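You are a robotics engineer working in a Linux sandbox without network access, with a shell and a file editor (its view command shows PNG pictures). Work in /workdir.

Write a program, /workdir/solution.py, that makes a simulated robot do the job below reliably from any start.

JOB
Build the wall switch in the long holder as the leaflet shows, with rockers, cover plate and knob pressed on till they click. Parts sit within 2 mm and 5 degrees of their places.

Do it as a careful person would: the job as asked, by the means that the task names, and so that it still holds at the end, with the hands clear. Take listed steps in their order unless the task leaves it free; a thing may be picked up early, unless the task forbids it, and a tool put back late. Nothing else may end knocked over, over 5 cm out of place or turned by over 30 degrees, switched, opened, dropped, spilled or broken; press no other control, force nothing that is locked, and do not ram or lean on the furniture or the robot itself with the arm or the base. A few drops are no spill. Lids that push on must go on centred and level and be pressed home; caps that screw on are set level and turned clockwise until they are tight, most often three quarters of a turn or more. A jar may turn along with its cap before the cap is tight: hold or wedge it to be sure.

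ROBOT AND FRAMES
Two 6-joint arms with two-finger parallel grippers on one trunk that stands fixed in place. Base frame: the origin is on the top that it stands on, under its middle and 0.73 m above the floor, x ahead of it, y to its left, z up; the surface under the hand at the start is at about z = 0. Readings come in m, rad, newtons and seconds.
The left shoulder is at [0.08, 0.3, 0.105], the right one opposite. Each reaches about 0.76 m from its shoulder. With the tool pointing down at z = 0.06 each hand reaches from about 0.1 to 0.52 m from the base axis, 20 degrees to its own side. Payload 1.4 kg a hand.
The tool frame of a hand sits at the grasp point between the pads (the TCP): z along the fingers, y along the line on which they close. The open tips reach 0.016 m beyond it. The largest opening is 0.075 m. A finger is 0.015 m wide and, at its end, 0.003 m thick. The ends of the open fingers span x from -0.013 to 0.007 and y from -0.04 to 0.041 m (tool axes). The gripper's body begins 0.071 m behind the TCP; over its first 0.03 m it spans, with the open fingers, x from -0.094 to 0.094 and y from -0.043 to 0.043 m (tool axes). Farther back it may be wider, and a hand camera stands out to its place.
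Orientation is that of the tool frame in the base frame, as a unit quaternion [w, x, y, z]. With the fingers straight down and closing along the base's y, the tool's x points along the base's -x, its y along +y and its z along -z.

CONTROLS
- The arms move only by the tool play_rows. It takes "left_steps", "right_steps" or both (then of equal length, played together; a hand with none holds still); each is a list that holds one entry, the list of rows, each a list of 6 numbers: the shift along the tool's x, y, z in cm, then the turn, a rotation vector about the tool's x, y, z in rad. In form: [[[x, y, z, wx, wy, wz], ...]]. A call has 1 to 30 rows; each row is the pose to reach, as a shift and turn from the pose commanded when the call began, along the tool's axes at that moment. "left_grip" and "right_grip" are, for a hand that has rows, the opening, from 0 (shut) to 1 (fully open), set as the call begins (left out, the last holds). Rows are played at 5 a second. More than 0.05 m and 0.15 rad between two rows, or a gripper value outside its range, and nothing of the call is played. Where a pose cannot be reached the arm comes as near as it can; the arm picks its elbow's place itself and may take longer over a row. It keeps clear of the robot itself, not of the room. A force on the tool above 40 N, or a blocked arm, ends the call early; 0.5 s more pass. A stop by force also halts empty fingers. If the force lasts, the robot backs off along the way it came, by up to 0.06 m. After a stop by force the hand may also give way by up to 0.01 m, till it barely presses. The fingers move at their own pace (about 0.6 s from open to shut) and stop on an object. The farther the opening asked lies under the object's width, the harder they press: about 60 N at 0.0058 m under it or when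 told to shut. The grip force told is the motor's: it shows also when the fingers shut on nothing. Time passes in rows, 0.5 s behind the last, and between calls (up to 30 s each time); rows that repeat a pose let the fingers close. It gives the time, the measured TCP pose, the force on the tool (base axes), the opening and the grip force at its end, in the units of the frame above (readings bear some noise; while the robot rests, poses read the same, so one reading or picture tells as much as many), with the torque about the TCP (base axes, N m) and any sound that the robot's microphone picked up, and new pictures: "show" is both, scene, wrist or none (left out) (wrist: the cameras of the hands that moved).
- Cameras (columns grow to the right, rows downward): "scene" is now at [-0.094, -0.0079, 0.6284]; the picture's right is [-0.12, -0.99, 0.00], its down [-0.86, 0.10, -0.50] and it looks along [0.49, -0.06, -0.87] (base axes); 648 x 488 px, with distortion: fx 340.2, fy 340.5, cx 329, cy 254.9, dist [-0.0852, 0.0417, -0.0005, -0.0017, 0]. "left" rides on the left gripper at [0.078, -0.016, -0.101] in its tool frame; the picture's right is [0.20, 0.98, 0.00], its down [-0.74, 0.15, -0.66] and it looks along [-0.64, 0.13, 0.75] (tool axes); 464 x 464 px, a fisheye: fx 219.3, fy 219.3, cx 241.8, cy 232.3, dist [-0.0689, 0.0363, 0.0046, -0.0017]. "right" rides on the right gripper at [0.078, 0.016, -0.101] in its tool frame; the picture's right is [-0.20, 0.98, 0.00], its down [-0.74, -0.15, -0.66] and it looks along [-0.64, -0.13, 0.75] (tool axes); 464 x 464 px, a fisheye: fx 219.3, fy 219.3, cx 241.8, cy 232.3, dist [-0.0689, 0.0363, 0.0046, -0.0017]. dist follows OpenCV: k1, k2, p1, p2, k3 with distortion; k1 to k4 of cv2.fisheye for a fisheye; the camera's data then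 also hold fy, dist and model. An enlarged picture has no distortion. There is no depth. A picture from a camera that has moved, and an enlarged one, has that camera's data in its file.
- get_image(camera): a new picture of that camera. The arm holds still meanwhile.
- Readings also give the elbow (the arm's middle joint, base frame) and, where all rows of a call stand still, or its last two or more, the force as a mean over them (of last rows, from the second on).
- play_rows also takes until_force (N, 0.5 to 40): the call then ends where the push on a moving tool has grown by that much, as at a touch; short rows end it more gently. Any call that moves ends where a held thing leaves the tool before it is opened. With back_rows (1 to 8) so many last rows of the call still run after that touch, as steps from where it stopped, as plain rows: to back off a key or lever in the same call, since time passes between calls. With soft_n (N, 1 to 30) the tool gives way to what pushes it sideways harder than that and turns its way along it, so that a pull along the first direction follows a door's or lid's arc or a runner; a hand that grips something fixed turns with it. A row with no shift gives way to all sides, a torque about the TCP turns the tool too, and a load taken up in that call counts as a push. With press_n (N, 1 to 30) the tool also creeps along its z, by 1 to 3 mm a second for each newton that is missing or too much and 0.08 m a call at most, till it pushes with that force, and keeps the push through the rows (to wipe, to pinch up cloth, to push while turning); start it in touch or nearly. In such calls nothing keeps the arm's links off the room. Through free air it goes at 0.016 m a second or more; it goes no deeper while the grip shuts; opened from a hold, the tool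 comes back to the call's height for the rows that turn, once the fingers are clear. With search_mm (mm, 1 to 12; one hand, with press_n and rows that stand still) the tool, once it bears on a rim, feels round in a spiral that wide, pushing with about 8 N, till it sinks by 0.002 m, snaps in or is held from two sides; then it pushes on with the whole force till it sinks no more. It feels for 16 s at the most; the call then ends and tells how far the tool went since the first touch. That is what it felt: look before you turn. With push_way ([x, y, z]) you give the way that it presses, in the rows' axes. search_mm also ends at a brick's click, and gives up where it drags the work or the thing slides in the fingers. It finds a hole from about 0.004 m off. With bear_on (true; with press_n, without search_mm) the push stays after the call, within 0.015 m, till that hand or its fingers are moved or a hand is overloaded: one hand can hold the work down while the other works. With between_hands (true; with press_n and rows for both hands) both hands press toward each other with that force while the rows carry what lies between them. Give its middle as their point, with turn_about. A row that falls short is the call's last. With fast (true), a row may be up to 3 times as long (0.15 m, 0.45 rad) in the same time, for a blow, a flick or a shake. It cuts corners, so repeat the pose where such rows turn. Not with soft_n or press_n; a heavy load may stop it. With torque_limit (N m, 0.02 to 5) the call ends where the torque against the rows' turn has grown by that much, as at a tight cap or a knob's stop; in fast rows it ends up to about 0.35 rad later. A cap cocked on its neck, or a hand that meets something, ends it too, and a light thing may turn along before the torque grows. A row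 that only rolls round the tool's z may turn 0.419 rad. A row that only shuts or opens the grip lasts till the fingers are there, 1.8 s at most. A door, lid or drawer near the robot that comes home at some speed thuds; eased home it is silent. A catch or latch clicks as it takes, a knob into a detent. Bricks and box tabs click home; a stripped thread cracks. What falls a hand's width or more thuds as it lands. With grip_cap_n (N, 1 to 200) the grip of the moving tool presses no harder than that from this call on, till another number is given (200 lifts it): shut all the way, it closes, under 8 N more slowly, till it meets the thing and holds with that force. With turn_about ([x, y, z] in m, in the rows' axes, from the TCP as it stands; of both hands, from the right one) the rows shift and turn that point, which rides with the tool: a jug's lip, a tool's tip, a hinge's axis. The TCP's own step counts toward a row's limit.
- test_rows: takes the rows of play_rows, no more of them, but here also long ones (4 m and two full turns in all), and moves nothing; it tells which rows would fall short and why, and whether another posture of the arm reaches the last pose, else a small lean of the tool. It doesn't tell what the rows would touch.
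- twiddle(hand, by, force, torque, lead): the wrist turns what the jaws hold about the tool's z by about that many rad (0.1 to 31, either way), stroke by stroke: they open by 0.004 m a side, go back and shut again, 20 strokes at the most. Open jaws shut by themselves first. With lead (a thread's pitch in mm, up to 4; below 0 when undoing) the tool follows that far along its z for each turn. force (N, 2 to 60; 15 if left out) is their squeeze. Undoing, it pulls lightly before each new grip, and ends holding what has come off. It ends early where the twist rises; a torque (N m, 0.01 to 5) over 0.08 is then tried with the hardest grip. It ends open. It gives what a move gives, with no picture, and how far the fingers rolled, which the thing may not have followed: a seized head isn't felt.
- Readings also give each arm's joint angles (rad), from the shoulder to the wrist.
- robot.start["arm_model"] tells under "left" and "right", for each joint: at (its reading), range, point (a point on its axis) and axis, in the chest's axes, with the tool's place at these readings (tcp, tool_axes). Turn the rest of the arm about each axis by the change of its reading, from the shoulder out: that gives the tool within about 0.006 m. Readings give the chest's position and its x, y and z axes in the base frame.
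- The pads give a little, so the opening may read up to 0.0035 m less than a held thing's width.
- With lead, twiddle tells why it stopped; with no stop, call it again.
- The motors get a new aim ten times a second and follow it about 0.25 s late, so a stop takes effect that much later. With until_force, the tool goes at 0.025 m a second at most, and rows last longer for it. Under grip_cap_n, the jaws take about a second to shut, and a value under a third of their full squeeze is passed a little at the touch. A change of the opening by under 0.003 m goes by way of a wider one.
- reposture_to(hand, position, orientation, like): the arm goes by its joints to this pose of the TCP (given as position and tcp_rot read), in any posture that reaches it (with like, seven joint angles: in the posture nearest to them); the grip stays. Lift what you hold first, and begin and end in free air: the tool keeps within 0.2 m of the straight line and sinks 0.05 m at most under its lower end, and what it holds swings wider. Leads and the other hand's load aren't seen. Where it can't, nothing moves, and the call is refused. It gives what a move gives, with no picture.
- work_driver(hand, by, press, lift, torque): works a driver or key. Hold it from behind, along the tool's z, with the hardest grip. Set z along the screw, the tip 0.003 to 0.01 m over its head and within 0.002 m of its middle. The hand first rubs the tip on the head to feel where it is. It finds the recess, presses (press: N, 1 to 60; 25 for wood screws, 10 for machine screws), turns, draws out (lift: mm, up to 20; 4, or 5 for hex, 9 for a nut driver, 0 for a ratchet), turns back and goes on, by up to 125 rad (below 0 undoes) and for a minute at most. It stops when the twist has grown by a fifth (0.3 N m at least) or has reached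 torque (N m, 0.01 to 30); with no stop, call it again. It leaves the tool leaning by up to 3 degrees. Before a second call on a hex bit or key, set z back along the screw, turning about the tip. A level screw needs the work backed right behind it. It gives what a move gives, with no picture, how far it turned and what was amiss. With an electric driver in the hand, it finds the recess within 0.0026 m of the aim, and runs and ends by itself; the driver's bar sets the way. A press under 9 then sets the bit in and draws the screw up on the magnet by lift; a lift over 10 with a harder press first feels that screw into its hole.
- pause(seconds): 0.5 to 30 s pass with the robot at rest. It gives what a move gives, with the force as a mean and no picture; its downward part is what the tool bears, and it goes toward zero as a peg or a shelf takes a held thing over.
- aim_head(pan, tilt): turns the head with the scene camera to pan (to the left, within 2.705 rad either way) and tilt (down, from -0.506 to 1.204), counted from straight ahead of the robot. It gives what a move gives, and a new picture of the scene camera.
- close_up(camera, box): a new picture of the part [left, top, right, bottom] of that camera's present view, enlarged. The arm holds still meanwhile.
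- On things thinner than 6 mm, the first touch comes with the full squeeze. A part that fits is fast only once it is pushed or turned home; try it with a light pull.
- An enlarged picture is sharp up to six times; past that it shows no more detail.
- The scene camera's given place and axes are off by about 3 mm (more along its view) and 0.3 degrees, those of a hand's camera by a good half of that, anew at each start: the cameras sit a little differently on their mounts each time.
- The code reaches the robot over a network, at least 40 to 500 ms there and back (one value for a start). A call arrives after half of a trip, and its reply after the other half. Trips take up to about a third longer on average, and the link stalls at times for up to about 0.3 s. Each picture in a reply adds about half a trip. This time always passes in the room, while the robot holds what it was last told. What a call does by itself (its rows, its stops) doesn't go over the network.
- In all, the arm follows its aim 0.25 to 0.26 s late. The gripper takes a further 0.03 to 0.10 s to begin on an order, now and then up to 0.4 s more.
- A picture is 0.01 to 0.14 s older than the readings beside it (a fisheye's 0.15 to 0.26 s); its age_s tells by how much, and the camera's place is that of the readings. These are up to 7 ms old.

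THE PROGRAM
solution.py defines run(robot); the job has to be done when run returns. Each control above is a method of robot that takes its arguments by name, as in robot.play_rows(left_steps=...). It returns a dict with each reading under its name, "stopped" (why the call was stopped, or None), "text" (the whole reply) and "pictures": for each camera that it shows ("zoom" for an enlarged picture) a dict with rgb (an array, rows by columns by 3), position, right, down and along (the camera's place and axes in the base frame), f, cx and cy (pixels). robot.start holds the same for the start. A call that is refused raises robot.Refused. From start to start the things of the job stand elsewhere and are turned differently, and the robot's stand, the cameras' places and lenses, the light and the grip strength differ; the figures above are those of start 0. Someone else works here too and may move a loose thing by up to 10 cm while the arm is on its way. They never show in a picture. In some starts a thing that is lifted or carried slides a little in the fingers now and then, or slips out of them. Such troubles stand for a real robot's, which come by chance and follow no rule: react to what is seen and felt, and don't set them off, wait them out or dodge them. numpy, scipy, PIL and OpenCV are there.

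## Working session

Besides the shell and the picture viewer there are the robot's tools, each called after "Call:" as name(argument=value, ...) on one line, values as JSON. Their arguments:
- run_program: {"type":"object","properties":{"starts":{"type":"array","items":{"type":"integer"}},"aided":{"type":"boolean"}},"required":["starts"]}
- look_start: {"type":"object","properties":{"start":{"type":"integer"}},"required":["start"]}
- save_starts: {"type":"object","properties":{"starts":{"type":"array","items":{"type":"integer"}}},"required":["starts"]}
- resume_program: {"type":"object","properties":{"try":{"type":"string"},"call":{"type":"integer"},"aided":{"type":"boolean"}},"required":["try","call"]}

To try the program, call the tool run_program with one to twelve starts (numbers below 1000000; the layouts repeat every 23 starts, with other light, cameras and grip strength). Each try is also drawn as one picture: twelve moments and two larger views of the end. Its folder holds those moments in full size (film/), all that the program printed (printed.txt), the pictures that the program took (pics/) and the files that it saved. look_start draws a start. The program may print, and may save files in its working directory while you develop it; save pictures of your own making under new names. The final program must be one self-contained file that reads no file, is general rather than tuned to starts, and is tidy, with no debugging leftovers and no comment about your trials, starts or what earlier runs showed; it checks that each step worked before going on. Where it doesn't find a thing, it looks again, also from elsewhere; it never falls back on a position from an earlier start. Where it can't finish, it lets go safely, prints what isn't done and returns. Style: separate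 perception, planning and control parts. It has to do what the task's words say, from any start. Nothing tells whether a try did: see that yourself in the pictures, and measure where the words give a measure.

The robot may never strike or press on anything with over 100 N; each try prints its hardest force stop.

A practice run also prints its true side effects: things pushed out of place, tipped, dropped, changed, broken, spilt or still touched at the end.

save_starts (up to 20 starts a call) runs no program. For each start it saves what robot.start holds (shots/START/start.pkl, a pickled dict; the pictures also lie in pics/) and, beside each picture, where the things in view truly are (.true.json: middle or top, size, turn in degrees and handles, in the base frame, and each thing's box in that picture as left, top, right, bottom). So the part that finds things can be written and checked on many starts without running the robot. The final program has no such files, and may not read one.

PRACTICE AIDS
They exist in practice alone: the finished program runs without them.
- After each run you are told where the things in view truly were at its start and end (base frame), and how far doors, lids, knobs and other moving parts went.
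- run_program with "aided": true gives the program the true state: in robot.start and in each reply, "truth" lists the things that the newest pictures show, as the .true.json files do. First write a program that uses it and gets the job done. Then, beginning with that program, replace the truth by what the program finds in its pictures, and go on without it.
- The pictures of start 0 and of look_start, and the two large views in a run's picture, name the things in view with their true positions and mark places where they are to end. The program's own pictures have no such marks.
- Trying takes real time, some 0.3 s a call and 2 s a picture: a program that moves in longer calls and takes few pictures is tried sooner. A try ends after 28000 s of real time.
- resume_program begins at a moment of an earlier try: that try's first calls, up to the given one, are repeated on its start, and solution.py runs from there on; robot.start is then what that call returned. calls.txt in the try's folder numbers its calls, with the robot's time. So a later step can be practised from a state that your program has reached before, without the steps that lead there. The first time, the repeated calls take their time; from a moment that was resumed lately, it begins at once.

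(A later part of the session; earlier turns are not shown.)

```bash
cd /workdir && ls src snap runs | head -80 && wc -l src/*.py && cp -r src snap/s9 && cat src/57_plan.py
```

```text
runs:
003_start0
004_start2
005_start0
006_start0
007_start0
008_start0
009_start0
010_start0
010_start1
010_start3
010_start4
010_start5
010_start6
011_start0
012_start0
013_start0
014_start23
014_start24
014_start25
014_start26
014_start27
014_start28
014_start29
014_start30
014_start31
014_start32
014_start33
014_start34
015_start0
016_start35
016_start36
016_start37
016_start38
016_start39
016_start40
016_start41
016_start42
016_start43
016_start44
016_start45
016_start51
017_start0
018_start35
018_start39
018_start46
018_start47
018_start48
018_start49
018_start50
018_start52
018_start53
018_start54
018_start56
018_start57
019_start3
019_start49
019_start52
019_start6
020_start0
020_start1
020_start3
020_start49
020_start52
020_start6
021_start0
021_start1
021_start3
021_start4
021_start49
021_start5
021_start52
021_start6
022_start0
022_start1
022_start2
022_start35
022_start39
022_start4
022_start48
    28 src/00_head.py
   136 src/10_geometry.py
   118 src/20_shape.py
   185 src/25_kit.py
    66 src/27_hand.py
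   230 src/30_view.py
   115 src/40_detect.py
   127 src/42_tumbled.py
    67 src/45_estimate.py
    81 src/50_kinematics.py
   128 src/55_steps.py
   423 src/57_plan.py
   237 src/60_arm.py
   102 src/65_scout.py
   419 src/70_fitter.py
  2462 total
def grasp_of(kind, turn, lean=0.0, cant=0.0, along=0.0):
    """The tool's pose in a part's axes: turned, leaning toward the camera's side, canted aside, shifted along it."""
    tips = kind.tips_mm * MM + 5 * MM * abs(np.sin(lean))
    tilt = rigid((cant, 0, 0)) @ rigid((0, -lean, 0))
    return flat(yaw=turn) @ downward(along, 0, tips, 0) @ tilt @ rigid(shift=(1.5 * MM, 0, -TIP))


def grasps_of(kind, turns, tilts, shares=(0,)):
    """Grasps, shifted by shares of the part's length, with their costs: upright ones in the middle cost least."""
    grasps = []
    for turn, (lean, cant), share in itertools.product(np.arange(12) * 30 * DEG if kind.round else turns, tilts, shares):
        length = kind.size[:2] @ np.abs([np.cos(turn), np.sin(turn)])
        cost = abs(lean) / (20 * DEG) + (lean / (18 * DEG)) ** 2 + abs(cant) / (5 * DEG) + 7 * abs(share)
        if share == 0 or length > 35 * MM:
            grasps.append((grasp_of(kind, turn, lean, cant, share * length), cost))
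    return grasps


def lean_of(grasp):
    return np.arctan2(-grasp[2, 0], -grasp[2, 2])


def width_of(kind, grasp):
    return kind.size[np.argmax(np.abs(grasp[:3, 1]))]


def limb(start, end, radius):
    """A solid round a stretch."""
    rays = unit([ray for ray in itertools.product((-1, 0, 1), repeat=3) if np.count_nonzero(ray) == 2])
    return Solid(np.vstack([start + 1.25 * radius * rays, end + 1.25 * radius * rays]))


def foot_solid(foot):
    """The room that an arm's foot claims: a roll with round ends that lies across the bench."""
    rays = [(np.cos(around) * np.cos(along), np.sin(along), np.sin(around) * np.cos(along))
            for around in np.arange(12) * 30 * DEG for along in np.array([-75, -45, -15, 15, 45, 75]) * DEG]
    return Solid([(foot[0], foot[1] + end, 0.038) + 0.05 * np.array(ray) for ray in rays for end in (-0.066, 0.066)])


def room_to_slide(kind, way, obstacles):
    """The least gap that a part keeps while it slides through level poses."""
    return obstacles.clearance(balls_of([carry(pose, kind.footprint) for pose in path_through(way, 12 * MM)], 0))


@dataclass
class Stroke:
    """A push that frees a part: where the part is to end, and the poses through which the held cover plate slides."""
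    part: Sighting
    goal: np.ndarray
    way: list
    cost: float


@dataclass
class Leg:
    """One arm's errand: a part, how it is gripped, and its turn in its seat, its spot on the bench or its stroke."""
    arm: object
    part: Sighting
    grasp: np.ndarray
    opening: float
    cost: float
    turn: np.ndarray = None
    spot: np.ndarray = None
    stroke: Stroke = None


class Planner:
    """Chooses arms, grasps and routes."""

    TRAVEL_TIPS = 85 * MM
    MARGINS = np.array([(20, 20, 15), (12, 12, 9), (5, 5, 9), (2, 2, 2)]) * MM
    DETOURS = list(itertools.product((0, 0.35, 0.7), (0.38, 0.32, 0.27, 0.24, 0.21, 0.18), (0, 0.15)))
    FITTING_TILTS = np.array([(lean, 0) for lean in (0, 8, 16, 22)]) * DEG
    RELAY_TILTS = np.array(list(itertools.product((0, 12, -12, 22, -22, 32, -32, 42),
                                                  (0, 7, -7, 13, -13, 20, -20)))) * DEG
    RAKING_TILTS = np.array([(0, 0), (-12, 0)]) * DEG
    RELAY_COST = 3.5
    HOPELESS = 18.0                  # a leg that costs more than this is the last resort
    AT_FOOT = 0.17, 0.145, 6 * DEG   # radius, height and lean from which a hand sees the bench at its own foot
    LEANS = (-35 * DEG, 45 * DEG)    # beyond these the fingers' backs or the camera would meet the bench
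    POLE = [limb(np.array([0.005, 0, -0.04]), np.array([0.005, 0, -0.02]), 0.06),
            limb(np.array([0.005, 0, 0]), np.array([-0.17, 0, 0.6]), 0.03),
            Solid(box_corners((-0.036, -0.036, 0), (0.036, 0.036, 0.115)))]
    FLOOR = Solid(box_corners((-2, -2, -1), (2, 2, -6 * MM)))

    def __init__(self, bench, arms):
        self.bench, self.arms = bench, arms
        self.stand = [*self.POLE, *(foot_solid(arm.linkage.foot) for arm in arms)]
        self.body = Obstacles(self.stand)
        self.rest_poses, self.resting = {}, {}
        for arm in arms:
            self.rest_poses[arm] = self.rest_pose(arm)
            self.resting[arm] = arm.limbs(arm.linkage.angles_for(self.rest_poses[arm]), 0.05)

    def obstacles(self, arm, without=(), also=()):
        others = [solid for other, solids in self.resting.items() if other is not arm for solid in solids]
        return Obstacles([*self.bench.solids(without), *others, *also])

    def gaps(self, arm, tool, opening, obstacles, load=()):
        """How far a hand with its load and forearm stays from its own upper arm, the stand and the obstacles."""
        angles = arm.linkage.angles_for(tool)
        if angles is None:
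            return -np.ones(3)
        foot, shoulder, elbow, knuckle, motor = arm.linkage.forward(angles)[1][:5]
        hand = hand_balls(opening, arm.mount[:3, 3], load)
        hand[:, :3] = carry(tool, hand[:, :3])
        balls = np.vstack([hand, balls_of(motor, 0.045), balls_of(np.linspace(elbow, knuckle, 5), 0.05)])
        upper_arm = np.vstack([np.linspace(foot * (1, 1, 0), shoulder, 4), np.linspace(shoulder, elbow, 8)])
        own = (cdist(hand[:, :3], upper_arm).min(axis=1) - hand[:, 3]).min() - 0.046
        return np.array([own, self.body.clearance(balls), obstacles.clearance(balls)])

    def strain(self, arm, tool, rise, opening, obstacles):
        """The cost of working at a tool pose and up to a rise above it; infinite where the arm cannot."""
        if arm.linkage.slack(tool) < -0.1:
            return np.inf
        read = arm.error.as_read(tool)
        slack = min(arm.linkage.slack(read), arm.linkage.slack(raised(read, rise)))
        if slack < 0.05 or (gaps := self.gaps(arm, tool, opening, obstacles)).min() < -1 * MM:
            return np.inf
        body = min(*gaps[:2], *self.gaps(arm, read, opening, obstacles)[:2],
                   *self.gaps(arm, self.aloft(arm, tool), opening, obstacles))
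        if body < 1 * MM:
            return np.inf
        cramp = max(0.0, 1 - gaps[2] / (5 * MM), 1 - body / (18 * MM), 2 - body / (5 * MM))
        return 15 * max(0.0, 0.18 - slack) + 4 * cramp

    def pickups(self, arm, part, grasps, count):
        """The few easiest legs that an arm can begin with one of these (grasp, cost), the easiest first."""
        obstacles = self.obstacles(arm, [part], [self.FLOOR])
        legs = []
        for grasp, cost in sorted(grasps, key=lambda pair: pair[1]):
            if sum(leg.cost <= cost for leg in legs) >= count:
                break
            cost += 4 * sum(side == arm.side and np.allclose(grasp, tried, atol=likeness)
                            for side, tried in part.failed_grasps for likeness in (0.01, 0.25))
            options = []
            for gap, extra in ((8 * MM, 0.0), (4.5 * MM, 1.0)):
                opening = min(WIDEST, width_of(part.kind, grasp) + 2 * gap)
                tips = carry(grasp, [(0, side * opening / 2, TIP) for side in (-1, 1)])
                scrapes = tips[:, 2].min() < 0.9 * MM or carry(part.pose, tips)[:, 2].min() < 0
                strain = np.inf if scrapes else self.strain(arm, part.pose @ grasp, 40 * MM, opening, obstacles)
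                options.append(Leg(arm, part, grasp, opening, cost + extra + strain))
            legs.append(min(options, key=cost_of))
        return sorted((leg for leg in legs if leg.cost < np.inf), key=cost_of)[:count]

    def seat_strain(self, leg, seat, grasp):
        """The cost of working at a seat with a grasp given in the seat's axes."""
        obstacles = self.obstacles(leg.arm, [leg.part, *self.bench.filled])
        return self.strain(leg.arm, seat.place @ grasp, (seat.kind.entry_mm + 32) * MM, leg.opening, obstacles)

    def fitting(self, arm, part, seat):
        """The easiest leg that takes a part straight to its seat, or None."""
        legs, grasps = [], grasps_of(part.kind, (0, np.pi), self.FITTING_TILTS)
        for leg, heading in itertools.product(self.pickups(arm, part, grasps, len(grasps)), (0, np.pi)):
            turn = flat(yaw=heading - yaw_of(leg.grasp))
            legs.append(replace(leg, turn=turn, cost=leg.cost + self.seat_strain(leg, seat, turn @ leg.grasp)))
        return min((leg for leg in legs if leg.cost < np.inf), key=cost_of, default=None)

    def righting(self, arm, part):
        """The easiest leg that takes a tipped part with the hand leaning so that it can turn it back, or None."""
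        grasps = []
        for turn, lean in itertools.product((0, np.pi), np.linspace(*self.LEANS, 9)):
            grasp = grasp_of(part.kind, turn, lean)
            needed = lean_of(inverse(part.kind.righted_axes) @ grasp)
            short = abs(needed - np.clip(needed, *self.LEANS))
            grasps += [(grasp, short / (12 * DEG))] if short < 30 * DEG else []
        return next(iter(self.pickups(arm, part, grasps, 1)), None)

    def onward(self, part, seat):
        """For each arm that has one, the leg that fits an upright part or turns a tipped one."""
        legs = [self.righting(arm, part) if part.kind.righted else self.fitting(arm, part, seat) for arm in self.arms]
        return [leg for leg in legs if leg]

    def free_spots(self, part, near):
        """Level poses with room for a part and the fingers, those nearest to a point first."""
        obstacles = self.obstacles(None, [part], self.stand)
        footprint = part.kind.footprint
        spots = [spot for spot in itertools.product(np.arange(0.06, 0.55, 0.02), np.arange(-0.44, 0.45, 0.02))
                 if self.bench.covers(spot, -30 * MM - part.kind.radius)]
        spots.sort(key=lambda spot: np.linalg.norm(spot - near[:2]))
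        for room in (22 * MM, 12 * MM):
            for spot, yaw in itertools.product(spots, np.arange(12) * 30 * DEG):
                pose = flat(*spot, 0, yaw)
                if obstacles.clearance(balls_of(carry(pose, footprint), 0)) > room:
                    yield pose

    def setting_down(self, leg, spot):
        """A leg completed by setting its part down on a spot."""
        obstacles = self.obstacles(leg.arm, [leg.part], [self.FLOOR])
        strain = self.strain(leg.arm, spot @ leg.grasp, 40 * MM, leg.opening, obstacles)
        return replace(leg, spot=spot, cost=leg.cost + strain)

    def handy(self, arm):
        """A point that an arm reaches with ease."""
        return 0.55 * self.bench.holder[:3, 3] + 0.45 * arm.linkage.foot

    def parking_for(self, arm):
        """Where an arm can put down the part that it holds: level if the hand can lean so far, else on one edge."""
        part = Sighting(arm.held, arm.tool @ arm.hold, 1.0)
        spots = list(itertools.islice(self.free_spots(part, self.handy(arm)), 800))
        lean, tips = lean_of(inverse(arm.hold)), flat(z=TIP)
        for share in (1, 0.85, 0.5, 0):
            short = lean - share * np.clip(lean, *self.LEANS)
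            grasp = inverse(arm.hold) @ tips @ rigid((0, short, 0)) @ inverse(tips)
            leg = Leg(arm, part, grasp, min(WIDEST, arm.opening + 12 * MM), 0.0)
            leg = min((self.setting_down(replace(leg, cost=rank / 400), spot) for rank, spot in enumerate(spots)),
                      key=cost_of)
            if leg.cost < np.inf:
                place = leg.spot @ grasp @ arm.hold
                return raised(place, -carry(place, part.kind.corners)[:, 2].min())
        raise Setback(f"there is no room to put the {part.kind.name} down")

    def any_pickups(self, part, count=5):
        """The easiest legs that begin by taking a part with any grasp at all."""
        turns = np.arange(0, 360, 180 if part.kind.large else 90) * DEG
        shares = (0, -0.3, 0.3, -0.43, 0.43) if part.kind.large else (0, -0.3, 0.3)
        grasps = grasps_of(part.kind, turns, self.RELAY_TILTS, shares)
        return [leg for arm in self.arms for leg in self.pickups(arm, part, grasps, count)]

    def relay(self, part, onward):
        """The easiest leg that moves a part to a spot from which it has an easy onward leg, or None."""
        pickups = self.any_pickups(part)
        between = np.mean([arm.linkage.foot for arm in self.arms], axis=0) + (0.17, 0, 0)
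        legs = []
        for spot in itertools.islice(self.free_spots(part, between), 1200 if pickups else 0):
            with self.bench.lacking(part):
                further = min(map(cost_of, onward(Sighting(part.kind, spot, 1.0))), default=np.inf)
            if further < self.RELAY_COST:
                leg = min((self.setting_down(leg, spot) for leg in pickups), key=cost_of)
                if leg.cost < np.inf:
                    legs.append(replace(leg, cost=leg.cost + further + self.RELAY_COST))
            if len(legs) >= 18:
                break
        return min(legs, key=cost_of, default=None)

    def errand(self, parts, onward):
        """The easiest of the parts' onward legs, or of the relays that lead to one; None if there is none."""
        legs = [leg for part in parts for leg in onward(part)]
        if all(leg.cost > self.RELAY_COST for leg in legs):
            legs += [leg for part in parts if (leg := self.relay(part, onward))]
        return min(legs, key=cost_of, default=None)

    def ways_out(self, part):
        """The headings and lengths of pushes that take a part to where a hand can grip it, with that grasp's cost."""
        obstacles = Obstacles(self.bench.solids([part]))
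        for heading in yaw_of(part.pose) + np.arange(24) * 15 * DEG:
            for length in (0.06, 0.09, 0.12, 0.15):
                goal = Sighting(part.kind, rigid(shift=length * flat(yaw=heading)[:3, 0]) @ part.pose, 1.0)
                room = room_to_slide(part.kind, [part.pose, goal.pose], obstacles)
                if room < 0 or not self.bench.covers(goal.middle, -20 * MM):
                    break
                with self.bench.lacking(part):
                    cost = min(map(cost_of, self.any_pickups(goal, 1)), default=np.inf)
                if cost < self.HOPELESS / 1.5:
                    yield heading, length, cost

    def withdrawn(self, pose, direction):
        """A pose of the cover plate, shifted in a direction till nothing hangs over it; None if that is far."""
        overhead = Obstacles([*self.stand, *(limb(arm.linkage.foot - UP, arm.linkage.foot, 0.07) for arm in self.arms)])
        poses = (rigid(shift=out * MM * direction) @ pose for out in range(0, 61, 15))
        return next((pose for pose in poses if room_to_slide(COVER, [raised(pose, 0.036)], overhead) > 5 * MM), None)

    def strokes(self, part):
        """The ways to push a part squarely into the open with an edge of the cover plate, slipped in behind it."""
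        obstacles = Obstacles([*self.bench.solids([part]), self.bench.next_mat, *self.stand])
        for heading, length, cost in self.ways_out(part):
            axes = flat(*part.middle[:2], 0, heading)
            goal = rigid(shift=length * axes[:3, 0]) @ part.pose
            xs, ys, _ = carry(inverse(axes) @ part.pose, part.kind.corners).T
            first_touch = np.average(ys, weights=np.exp(-xs / (3 * MM)))
            for side, bite, quarter in itertools.product((-1, 1), np.array([7, 11, 16, 24]) * MM, (0, 1)):
                depth, breadth = np.roll(COVER.size[:2], quarter) / 2
                y = side * (breadth - bite - max(0.0, -side * first_touch))
                start, end = (axes @ flat(xs.min() - depth + x, y, 0, quarter * 90 * DEG) for x in (-9 * MM, length))
                way = [self.withdrawn(start, side * axes[:3, 1]), start, end, self.withdrawn(end, side * axes[:3, 1])]
                if all(pose is not None for pose in way) and (room := room_to_slide(COVER, way, obstacles)) > 7 * MM:
                    yield Stroke(part, goal, way, cost + 50 * MM / bite + 40 * MM / room)

    def best_stroke(self, arm, grasp, strokes):
        """The easiest of these strokes for an arm that holds the cover plate with a grasp."""
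        obstacles = self.obstacles(arm, [strokes[0].part], [self.FLOOR, self.bench.next_mat])
        best = replace(strokes[0], cost=np.inf)
        for stroke in itertools.takewhile(lambda stroke: stroke.cost < best.cost, sorted(strokes, key=cost_of)):
            cost = stroke.cost + max(self.strain(arm, pose @ grasp, 40 * MM, COVER.size[1], obstacles)
                                     for pose in path_through(stroke.way, 40 * MM))
            best = min(best, replace(stroke, cost=cost), key=cost_of)
        return best

    def raking(self, part):
        """A leg toward pushing a part out of a corner with the cover plate, or None."""
        cover = next((cover for cover in self.bench.stock(COVER) if cover is not part), None)
        if cover is None:
            return None
        grasps = [grasp for grasp, _ in grasps_of(COVER, (0, np.pi), self.RAKING_TILTS, (-0.38, 0.38))]
        with self.bench.lacking(cover):
            strokes = list(self.strokes(part))
            plans = [(arm, grasp, stroke) for arm, grasp in itertools.product(self.arms, grasps if strokes else ())
                     if (stroke := self.best_stroke(arm, grasp, strokes)).cost < np.inf]
        least = min((stroke.cost for _, _, stroke in plans), default=None)

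        def onward(rake):
            return [replace(leg, stroke=stroke) for arm, grasp, stroke in plans
                    for leg in self.pickups(arm, rake, [(grasp, stroke.cost - least)], 1)]

        return self.errand([cover] if plans else [], onward)

    def clearing(self, part, reach=30 * MM):
        """A leg that takes the nearest neighbour away from a part that is hemmed in, or None."""
        ball = balls_of(part.middle, part.kind.radius)
        gaps = {other: Obstacles(other.kind.solids(other.pose)).clearance(ball)
                for other in self.bench.loose if other is not part}
        for other in sorted((other for other in gaps if gaps[other] < reach), key=gaps.get):
            for leg in sorted(self.any_pickups(other), key=cost_of):
                spots = (spot for spot in self.free_spots(other, self.handy(leg.arm))
                         if apart(spot, part.pose) > part.kind.radius + other.kind.radius + reach + 10 * MM)
                legs = (self.setting_down(leg, spot) for spot in itertools.islice(spots, 800))
                if easy := next((done for done in legs if done.cost < leg.cost + 1), None):
                    return easy
        return None

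    def next_leg(self, seat):
        """The leg that best brings a part nearer to a seat, or None."""
        parts = self.bench.stock(seat.kind)
        leg = self.errand(parts, functools.partial(self.onward, seat=seat))
        if leg and leg.cost < self.HOPELESS:
            return leg
        remedies = self.clearing, self.raking, functools.partial(self.clearing, reach=110 * MM)
        return next(filter(None, (remedy(part) for remedy in remedies for part in parts)), leg)

    @staticmethod
    def drawn_in(arm, tool, radius, least=0.0):
        """A tool pose shifted till the wrist is within a radius of the arm's foot, and no nearer than the least."""
        out = (carry(tool, arm.linkage.wrist_in_tool) - arm.linkage.foot) * (1, 1, 0)
        return rigid(shift=unit(out) * min(max(np.linalg.norm(out), least), radius) - out) @ tool

    def aloft(self, arm, tool):
        """The pose at travelling height over a tool pose, drawn in where the arm is too short."""
        tool = raised(tool, max(0.0, self.TRAVEL_TIPS - carry(tool, (0, 0, TIP))[2]))
        options = [tool, *(self.drawn_in(arm, tool, radius) for radius in np.arange(0.56, 0.36, -0.01))]
        return next((option for option in options if arm.slack(option) > 0.04), arm.linkage.eased(tool))

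    @staticmethod
    def sweep(arm, first, last):
        """Tool poses after the first up to the last, with the joints turning evenly and the height held."""
        start, end = arm.linkage.angles_for(first), arm.linkage.angles_for(last)
        if start is None or end is None:
            return [last]
        poses = []
        for share in np.linspace(0, 1, int(np.abs(end - start).max() / 0.13) + 2)[1:-1]:
            tool = arm.linkage.forward(start + share * (end - start))[0]
            poses.append(raised(tool, first[2, 3] + share * (last[2, 3] - first[2, 3]) - tool[2, 3]))
        return poses + [last]

    def stations(self, arm, ends):
        """Poses by way of which a route may lead: its ends raised, drawn in and swung toward the front."""
        foot = rigid(shift=arm.linkage.foot)
        for (swing, radius, height), end in itertools.product(self.DETOURS, ends):
            x, y, _ = carry(inverse(foot) @ end, arm.linkage.wrist_in_tool)
            inner = self.drawn_in(arm, raised_to(end, height), radius, least=0.25)
            yield arm.linkage.eased(foot @ flat(yaw=-swing * np.arctan2(y, x)) @ inverse(foot) @ inner)

    def route(self, arm, goal, margins):
        """Tool poses that lead up, across and down to a goal with a margin for each gap, or None.

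        Where an end has less room than that, the route has to gain room as it leaves that end.
        """
        others = [solid for other in self.arms if other is not arm for solid in other.limbs(other.angles, 0.05)]
        obstacles = self.obstacles(arm, also=others)
        ends = self.aloft(arm, arm.tool), self.aloft(arm, goal)
        end_gaps = [self.gaps(arm, end, WIDEST, obstacles, arm.load) for end in ends]

        def clear(pose):
            near = [gaps - 2 * MM + margins * np.linalg.norm(pose[:3, 3] - end[:3, 3]) / (0.8, 0.16, 0.12)
                    for end, gaps in zip(ends, end_gaps)]
            return (self.gaps(arm, pose, WIDEST, obstacles, arm.load) > np.min([margins, *near], axis=0)).all()

        def reach(paths, station):
            onward = ((path, self.sweep(arm, path[-1], station)) for path in paths)
            return next((path + poses for path, poses in onward if all(map(clear, poses))), None)

        trees = [[[end]] for end in ends]
        for station in filter(clear, itertools.chain(ends[1:], self.stations(arm, ends))):
            out, back = paths = [reach(tree, station) for tree in trees]
            if out and back:
                return [*out, *back[-2::-1], goal]
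            for tree, path in zip(trees, paths):
                tree += [path] if path else []
        return None

    @staticmethod
    def high_pose(arm, bearing, radius, height, lean=0.0):
        """A tool pose with the camera's side toward the arm's foot; a lean points the fingers that way too."""
        spot = arm.linkage.foot[:2] + radius * np.array([np.cos(bearing), np.sin(bearing)])
        return downward(*spot, height, bearing + np.pi) @ rigid((0, lean, 0))

    def attainable(self, arm, tools):
        """Those of these high poses that an arm can get to with room to spare."""
        obstacles = self.obstacles(arm)
        return (tool for tool in tools if arm.slack(tool) > 0.03
                and self.gaps(arm, tool, WIDEST, obstacles).min() > 14 * MM and self.route(arm, tool, self.MARGINS[1]))

    def lookouts(self, arm, bearings, radius, height=0.15, lean=0.0):
        """High poses round an arm's foot; the bearings count in degrees, outward from straight ahead."""
        outward = DEG * np.sign(arm.linkage.foot[1])
        return self.attainable(arm, [self.high_pose(arm, turn * outward, radius, height, lean) for turn in bearings])

    def facing(self, arm, point):
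        """A high pose from which a hand's camera sees a point on the bench."""
        out = (point - arm.linkage.foot)[:2]
        bearing, radius = np.arctan2(out[1], out[0]), min(np.linalg.norm(out) + 0.03, 0.42)
        stands = [(radius - back, 0.11) for back in (0, 0.03, 0.06, 0.1, 0.15)] if radius > 0.15 else [self.AT_FOOT]
        tools = [self.high_pose(arm, bearing + aside * DEG, *stand) for aside in (0, -12, 12, -24, 24) for stand in stands]
        return next(self.attainable(arm, tools), arm.tool)

    def rest_pose(self, arm):
        """Where an arm waits, out of the other's way and of the scene camera's view."""
        wide = self.lookouts(arm, (80, 60, 100, 40, 20), 0.2)
        tucked = self.lookouts(arm, (80, 60, 40, 20, 10, 0, -10, -20, -30, -45), 0.125)
        return next(itertools.chain(wide, tucked), arm.tool)


def cost_of(leg):
    return leg.cost
```

```bash
cd /workdir && cat src/70_fitter.py
```

```text
class Builder:
    """Carries out the leaflet's steps and checks each of them."""

    ATTEMPTS = 20
    AROUND = ((0, 0), (0, 1), (0, -1), (-1, 1), (-1, -1), (1, 0))
    CIRCUITS = ((70, 30), 0.27), ((-10, -50, -90), 0.27), ((100, 50, 0, -50, -85), *Planner.AT_FOOT)
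    HUNT = [(1, 150), (2, 150), (1, 1000), *((ring, 100) for ring in range(3, 9))]    # ring, guesses for each square
    FIXED = spread_of(0.01 * MM, 0.01 * MM, 0.01 * DEG, 0.01 * DEG)
    LEVEL = spread_of(2.5 * MM, 0.2 * MM, 0.05 * DEG, 2 * DEG)
    PERCHED = spread_of(3 * MM, 3 * MM, 2 * DEG, 2 * DEG)

    def __init__(self, robot):
        self.rig = Rig(robot)
        self.arms = [Arm(self.rig, side) for side in HANDS]
        self.scout = Scout(self.rig, self.arms)
        self.bench = self.planner = None
        self.resting = set()
        self.upset = set()    # the kinds of which a part may have tipped over

    # Finding things ---------------------------------------------------------------------

    def survey(self):
        for arm in self.arms:
            arm.move(Planner.drawn_in(arm, raised_to(arm.tool, 0.15), 0.26))
            arm.find_fingers()
        holder = self.scout.find_holder()
        self.bench = Bench(holder, self.scout.find_leaflet(holder))
        self.planner = Planner(self.bench, self.arms)
        self.search()

    def search(self):
        """Looks for the loose parts: from the head, and from the hands for those that it misses."""
        for arm in self.arms:
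            self.rest(arm)
        self.scout.scan_from_head(self.bench)
        for circuit, arm in itertools.product(self.CIRCUITS, self.arms):
            for lookout in self.planner.lookouts(arm, *circuit) if self.bench.missing else ():
                if self.bench.missing and self.bench.covers(lookout[:3, 3], 0.08):
                    self.wake(arm)
                    self.travel(arm, lookout, opening=WIDEST)
                    self.scout.scan_from_hand(self.bench, arm, self.bench.missing, self.AROUND)

    def look_around(self, arm, kind, point):
        """Looks for an upright part round a point; whether one more was found."""
        self.travel(arm, self.planner.facing(arm, point), opening=WIDEST)
        return self.scout.scan_from_hand(self.bench, arm, [kind], self.AROUND)

    def hunt(self, kind, point):
        """Looks for a fallen part in ever wider rings: the head finds it and a hand sees how it lies."""
        self.upset.add(kind)
        for ring, tries in self.HUNT:
            for arm in self.arms:
                self.rest(arm)
            suspects = self.scout.suspects(self.bench, kind, point, ring, tries)
            if any(self.visit(kind, suspect.middle) for suspect in suspects[:2]):
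                return

    def visit(self, kind, point):
        """Looks for a fallen part at a point with one hand, or else the other; whether it is there."""
        for arm in sorted(self.arms, key=lambda arm: abs(np.linalg.norm(point - arm.linkage.foot) - 0.25)):
            with suppress(Setback):
                self.wake(arm)
                self.travel(arm, self.planner.facing(arm, point), opening=WIDEST)
                if (part := self.examine(arm, kind, point)) and not self.bench.refutes(part):
                    self.bench.loose.append(part)
                    return True
        return False

    def examine(self, arm, kind, point):
        """How a fallen part lies; near the holder, the hand first takes its bearings from that."""
        if apart(self.bench.holder, rigid(shift=point)) < HOLDER.radius + 20 * MM:
            with suppress(Setback):
                self.sight_assembly(arm, arm.close_up(self.bench.holder[:3, 3], 0.11), self.bench.holder)
        return self.scout.examine(self.bench, arm, kind, point)

    def glimpse(self, arm, part):
        """Corrects a hand's pose by a loose part; whether the part is where it was seen."""
        doubt = np.sqrt(np.trace(arm.error.spread_at(inverse(part.pose) @ arm.tool)[:2, :2]))
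        view = arm.close_up(part.middle, part.kind.radius + 16 * MM + 2 * doubt)
        hiding = self.bench.assembly + (arm.held.solids(arm.tool @ arm.hold) if arm.held else [])
        screens = [(solid.moved(inverse(arm.camera)), -2 * MM * part.perched) for solid in hiding]
        pose = arm.sight(view, part.kind.shape, part.pose, self.PERCHED if part.perched else self.LEVEL, screens)
        if pose is not None:
            part.pose = pose
        return pose is not None

    def locate(self, arm, part):
        """Finds a loose part under the hand again; if it has gone, it looks for it."""
        if not self.glimpse(arm, part):
            self.bench.loose.remove(part)
            self.bench.unseen.append(part)
            if part.kind.upright in self.upset:
                self.hunt(part.kind.upright, part.middle)
            else:
                self.look_around(arm, part.kind, part.middle)
            raise Setback(f"the {part.kind.name} is not where it was seen")

    def reconsider(self, arm, part):
        """Checks from this side how a part lies that may have tipped over."""
        self.bench.loose.remove(part)
        seen = self.examine(arm, part.kind.upright, part.middle) or part
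        turn = inverse(part.pose @ part.kind.upright_axes) @ seen.pose @ seen.kind.upright_axes
        alike = min(turn[2, 2], 1 if part.kind.upright.round else abs(turn[1, 1])) > np.cos(12 * DEG)
        self.bench.loose.append(part if alike else seen)
        if not alike:
            raise Setback(f"the {part.kind.name} lies otherwise than it seemed")

    def sight_assembly(self, arm, view, origin, hiding=()):
        """Corrects a hand's pose by the holder and the parts in it."""
        group = Group(((seat.kind.shape, inverse(origin) @ seat.pose) for seat in self.bench.filled), play=0.7 * MM)
        screens = [(solid.moved(inverse(arm.camera)), 0.7 * MM) for solid in hiding]
        if arm.sight(view, group, origin, self.FIXED, screens, least=0.6) is None:
            raise Setback("the holder cannot be made out from the hand")

    def refine(self, arm, view, seat, hiding=()):
        """Measures where in its play a fitted part sits."""
        others = [solid for other in self.bench.filled[self.bench.filled.index(seat) + 1:]
                  for solid in other.kind.solids(other.pose)]
        screens = arm.screens() + [(solid.moved(inverse(view.pose)), 0.4 * MM) for solid in [*hiding, *others]]
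        sureness = sureness_of(0.4 * MM, 0.01 * MM, 0.01 * DEG, 0.4 * MM / seat.kind.radius)
        to_camera = inverse(view.pose)
        fit = fit_shape(view, seat.kind.shape, to_camera @ seat.place, sureness, to_camera @ seat.pose, screens,
                        blurs=(2, 1.5, 1, 1))
        if fit.support > 0.6 and fit.share > 0.35:
            shift = view.pose @ fit.pose @ inverse(seat.pose)
            for other in self.bench.filled:
                if seat in other.stack:
                    other.pose = shift @ other.pose

    def watch(self, leg, seat, refine=False, pressed=False):
        """How far the held part is from its place, as six numbers in the seat's axes."""
        arm = leg.arm
        self.check_hold(arm)
        view = arm.close_up((arm.tool @ arm.hold)[:3, 3], max(52 * MM, seat.kind.radius + 20 * MM))
        arm.find_hold(view, self.bench.assembly, shaded=pressed)
        self.sight_assembly(arm, view, seat.place, seat.kind.solids(arm.tool @ arm.hold))
        for lower in seat.base.stack[1:] if refine else ():
            self.refine(arm, view, lower, seat.kind.solids(arm.tool @ arm.hold))
        return offset_of(inverse(seat.place) @ arm.tool @ arm.hold @ inverse(leg.turn))

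    # Moving -----------------------------------------------------------------------------

    def travel(self, arm, goal, **options):
        routes = (self.planner.route(arm, goal, margins) for margins in Planner.MARGINS)
        route = next(filter(None, routes), None)
        if route is None:
            raise Setback(f"the {arm.side} arm has no clear way")
        self.resting.discard(arm)
        arm.move(*route, **options)

    def rest(self, arm):
        if arm not in self.resting:
            self.travel(arm, self.planner.rest_poses[arm])
            self.resting.add(arm)

    def wake(self, arm):
        """Clears the other arm away; the first time, measures this arm's error on the holder."""
        for other in self.arms:
            if other is not arm:
                self.rest(other)
        if not arm.calibrated:
            self.travel(arm, self.planner.facing(arm, self.bench.holder[:3, 3]), opening=WIDEST)
            arm.calibrated = True
            if arm.fingers_support < 0.88:
                arm.find_fingers()
            self.sight_assembly(arm, arm.close_up(self.bench.holder[:3, 3], 0.13), self.bench.holder)

    # Handling ---------------------------------------------------------------------------

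    @staticmethod
    def check_hold(arm):
        if not arm.holds():
            raise Setback(f"the {arm.held.name} is not in the fingers")

    def fetch(self, leg):
        """Picks a loose part up."""
        arm, part = leg.arm, leg.part
        self.wake(arm)
        hover = part.kind.size[2] - part.kind.tips_mm * MM + 20 * MM
        try:
            self.travel(arm, self.planner.aloft(arm, part.pose @ leg.grasp), opening=leg.opening, fine=True)
            if part.kind.upright in self.upset:
                self.reconsider(arm, part)
            self.locate(arm, part)
            arm.move(*steps_between(arm.tool, raised(part.pose @ leg.grasp, hover), 12 * MM, 1.0), fine=True)
            self.locate(arm, part)
            self.grab(leg)
        except Setback:
            part.failed_grasps.append((arm.side, leg.grasp))
            raise
        self.bench.loose.remove(part)
        arm.lift(24 * MM)
        self.check_hold(arm)

    def grab(self, leg):
        """Lowers the open fingers round a part and shuts them."""
        arm, part = leg.arm, leg.part
        for patience in (1, 1, 1.3, 1.7, 2.2):
            arm.move(part.pose @ leg.grasp, fine=True)
            self.locate(arm, part)
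            miss = offset_of(inverse(part.pose) @ arm.tool @ inverse(leg.grasp))
            if (np.abs(miss) < patience * np.array([2 * MM, 2 * MM, 1 * MM, 1.5 * DEG, 3 * DEG, 2.5 * DEG])).all():
                break
        else:
            raise Setback(f"the fingers did not get round the {part.kind.name}")
        arm.grip(0)
        arm.held, arm.hold = part.kind, between_pads(part.kind, inverse(arm.tool) @ part.pose)

    def bring(self, arm, pose):
        """Carries the held part high over a pose, and sees how it sits in the fingers before it comes down."""
        self.travel(arm, self.planner.aloft(arm, pose @ inverse(arm.hold)))
        self.check_hold(arm)
        with suppress(Setback):
            arm.find_hold(arm.close_up((arm.tool @ arm.hold)[:3, 3], max(52 * MM, arm.held.radius + 25 * MM)))

    def over_seat(self, leg, seat, height, aside=(0, 0)):
        """The tool pose that has the held part at a height over its place."""
        grasp = leg.turn @ inverse(leg.arm.hold)
        slid = np.abs(offset_of(leg.grasp @ leg.arm.hold))
        if slid[2] > 4.5 * MM or slid[4] > 12 * DEG or leg.arm.slack(raised(seat.place @ grasp, height)) < 0:
            raise Setback(f"the {seat.kind.name} has shifted too far in the fingers")
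        return seat.place @ flat(*aside, height) @ grasp

    def line_up(self, leg, seat, aside):
        """Brings the held part to rest just above what guides it."""
        height = (seat.kind.entry_mm + 3) * MM
        turn = min(1.5 * DEG, 0.45 * MM / seat.kind.radius)
        for patience in (1, 1.2, 1.5, 1.8, 2.2, 2.6, 3.5):
            leg.arm.move(self.over_seat(leg, seat, height, aside), fine=True)
            miss = self.watch(leg, seat) - (*aside, height, 0, 0, 0)
            if (np.abs(miss) < patience * np.array([0.6 * MM, 0.6 * MM, 2 * MM, DEG, DEG, turn])).all():
                return
        raise Setback(f"the {seat.kind.name} could not be lined up")

    def push_home(self, leg, seat, clicks):
        """Lowers the lined-up part, and presses harder only once it is nearly home; whether it went in."""
        arm, kind = leg.arm, seat.kind
        for force, seconds, near in ((4, 1.6 + kind.entry_mm / 9, 1.8 * MM), (10, 1.6, 3 * MM), (20, 2, 3.4 * MM)):
            arm.press(force, seconds)
            if kind.clicks and self.rig.clicks > clicks:
                return True
            miss = self.watch(leg, seat, pressed=True)
            height = miss[2] + np.abs(miss[3:5]) @ kind.size[1::-1] / 2
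            if not kind.clicks and height < near:
                return True
            if height > min(kind.entry_mm - 1, 7) * MM:
                over_rim = miss[2] - kind.entry_mm * MM
                if not kind.clicks and not kind.large and 0.8 * MM < over_rim < 4 * MM:
                    arm.lower_hold(0.7 * over_rim)
                return False
        return kind.clicks and height < 0.8 * MM

    def insert(self, leg, seat):
        """Takes the held part to its seat and fits it."""
        arm, hover, clicks = leg.arm, (seat.kind.entry_mm + 22) * MM, self.rig.clicks
        self.bring(arm, raised(seat.place, hover) @ leg.turn)
        arm.move(self.over_seat(leg, seat, hover), fine=True)
        for aside in np.array([(0, 0), (0, 0), (-0.8, 0), (0.8, 0), (0, 0.7), (0, -0.7)]) * MM:
            self.watch(leg, seat, refine=True)
            self.line_up(leg, seat, aside)
            if self.push_home(leg, seat, clicks):
                return
            arm.lift(12 * MM + (raised(seat.place, seat.kind.entry_mm * MM) - arm.tool @ arm.hold)[2, 3])
        raise Setback(f"the {seat.kind.name} did not go in")

    @staticmethod
    def let_go(arm):
        arm.held = arm.hold = None
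        arm.grip(min(WIDEST, arm.opening + 12 * MM))
        arm.lift(30 * MM)

    def inspect(self, arm, seat):
        """How far from its place a hand's camera shows a seat's part, as six numbers."""
        view = arm.close_up(seat.place[:3, 3], max(60 * MM, seat.kind.radius + 20 * MM))
        self.sight_assembly(arm, view, seat.place, seat.kind.solids(seat.place))
        screens = arm.screens() + [(solid.moved(inverse(view.pose)), 0.0) for solid in self.bench.assembly]
        fit = seek_shape(view, seat.kind.shape, inverse(view.pose) @ seat.place,
                         sureness_of(0.5 * MM, 3 * MM, 3 * DEG, 1.5 * DEG), 6 * MM, screens, slop=0.3 * MM)
        if fit.support < 0.6:
            raise Setback(f"no {seat.kind.name} is seen in its place")
        return offset_of(inverse(seat.place) @ view.pose @ fit.pose)

    def check_seat(self, arm, seat):
        """Looks at a seat from a few heights; how far from its place its part sits, or None if none is seen."""
        misses = []
        for _ in range(3):
            with suppress(Setback):
                misses.append(self.inspect(arm, seat))
                if is_home(misses[-1]):
                    break
            arm.lift(15 * MM)
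        return misses[-1] if misses else None

    def confirm(self, arm, seat):
        """Checks, with the hand clear, that a part has stayed where it was pressed; a click holds it there."""
        miss = self.check_seat(arm, seat)
        if miss is not None and is_home(miss):
            seat.pose = seat.place @ flat(*np.clip(miss[:2], -0.4 * MM, 0.4 * MM))
        elif miss is not None and not seat.kind.clicks:
            self.bench.loose.append(Sighting(seat.kind, nudged(seat.place, miss), 1.0))
            raise Setback(f"the {seat.kind.name} sits askew")
        elif miss is None and self.look_around(arm, seat.kind, seat.place[:3, 3]):
            raise Setback(f"the {seat.kind.name} has come out again")
        else:
            seat.pose = seat.place

    def set_down(self, arm, place):
        """Stands the held part on the bench."""
        kind = arm.held
        self.bring(arm, place)
        arm.move(raised(place, 20 * MM) @ inverse(arm.hold))
        arm.move(raised(place, 6 * MM) @ inverse(arm.hold))
        arm.press(4, 2.4)
        pose = arm.tool @ arm.hold
        self.bench.note([Sighting(kind, flat(*pose[:2, 3], 0, yaw_of(pose)), 1.0)])
        self.let_go(arm)

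    def rake(self, arm, stroke):
        """Pushes a part out of a corner with the held cover plate, puts the plate down and finds the part again."""
        part = stroke.part
        way = [inverse(part.pose) @ pose for pose in path_through(stroke.way, 6 * MM)]
        self.bring(arm, part.pose @ way[0])
        for height in (40 * MM, 8 * MM, 6 * MM):
            with suppress(Setback):
                self.glimpse(arm, part)
            arm.move(raised(part.pose @ way[0], height) @ inverse(arm.hold), fine=True)
        arm.press(3, 2.4)
        level = (arm.tool @ arm.hold)[2, 3] + 1.5 * MM
        tools = [raised(part.pose @ pose, level) @ inverse(arm.hold) for pose in way]
        part.pose = stroke.goal
        for piece in itertools.batched(tools, 4):
            arm.move(*piece, until_force=25)
        arm.lift(30 * MM)
        self.set_down(arm, self.planner.parking_for(arm))
        self.bench.loose.remove(part)
        self.look_around(arm, part.kind.upright, part.middle)

    def recover(self):
        """After a setback: stands a part that is still held on the bench, or looks for one that has slipped out."""
        for arm in self.arms:
            if arm.holds():
                with suppress(Setback):
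                    arm.lift(20 * MM)
                self.set_down(arm, self.planner.parking_for(arm))
            elif arm.held:
                kind, point = arm.held.upright, arm.tool[:3, 3]
                self.let_go(arm)
                self.hunt(kind, point)

    # The job ----------------------------------------------------------------------------

    def choose(self, seat):
        """The next leg toward filling a seat; where there is none, it looks for the parts again."""
        for _ in range(2):
            if leg := self.planner.next_leg(seat):
                return leg
            self.search()
            if seat.kind in self.bench.missing:
                self.hunt(seat.kind, seat.place[:3, 3])
                self.bench.patience += 2
        return self.planner.next_leg(seat)

    def advance(self, leg, seat):
        """Does one errand toward filling a seat."""
        self.fetch(leg)
        arm = leg.arm
        if leg.spot is not None:
            self.set_down(arm, leg.spot)
        elif leg.stroke:
            self.rake(arm, leg.stroke)
        elif arm.held.righted:
            arm.held, arm.hold = arm.held.righted, arm.hold @ arm.held.righted_axes
            self.set_down(arm, self.planner.parking_for(arm))
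        else:
            self.insert(leg, seat)
            self.let_go(arm)
            self.confirm(arm, seat)

    def fill(self, seat):
        for _ in range(self.ATTEMPTS):
            try:
                self.recover()
                if not (leg := self.choose(seat)):
                    break
                self.advance(leg, seat)
            except (Setback, ValueError, cv2.error) as setback:
                print(f"{seat.kind.name}: {setback}")
            if seat.pose is not None:
                return
        raise Setback(f"the {seat.kind.name} could not be fitted")

    def build(self):
        self.survey()
        for seat in self.bench.empty:
            self.fill(seat)

    def finish(self):
        """Leaves the hands empty and clear of the work."""
        for _ in range(3):
            with suppress(Setback):
                self.recover()
        for arm in self.arms if self.planner else ():
            with suppress(Setback):
                if arm.holds():
                    arm.press(3, 5)
                    self.let_go(arm)
                self.rest(arm)


def run(robot):
    builder = Builder(robot)
    try:
        builder.build()
    except Setback as setback:
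        print(f"Stopped: {setback}.")
    finally:
        builder.finish()
    left = builder.bench.empty if builder.bench else leaflet_steps(None)[1:]
    print("Not fitted: " + ", ".join(seat.kind.name for seat in left) if left else "The wall switch is built.")
```

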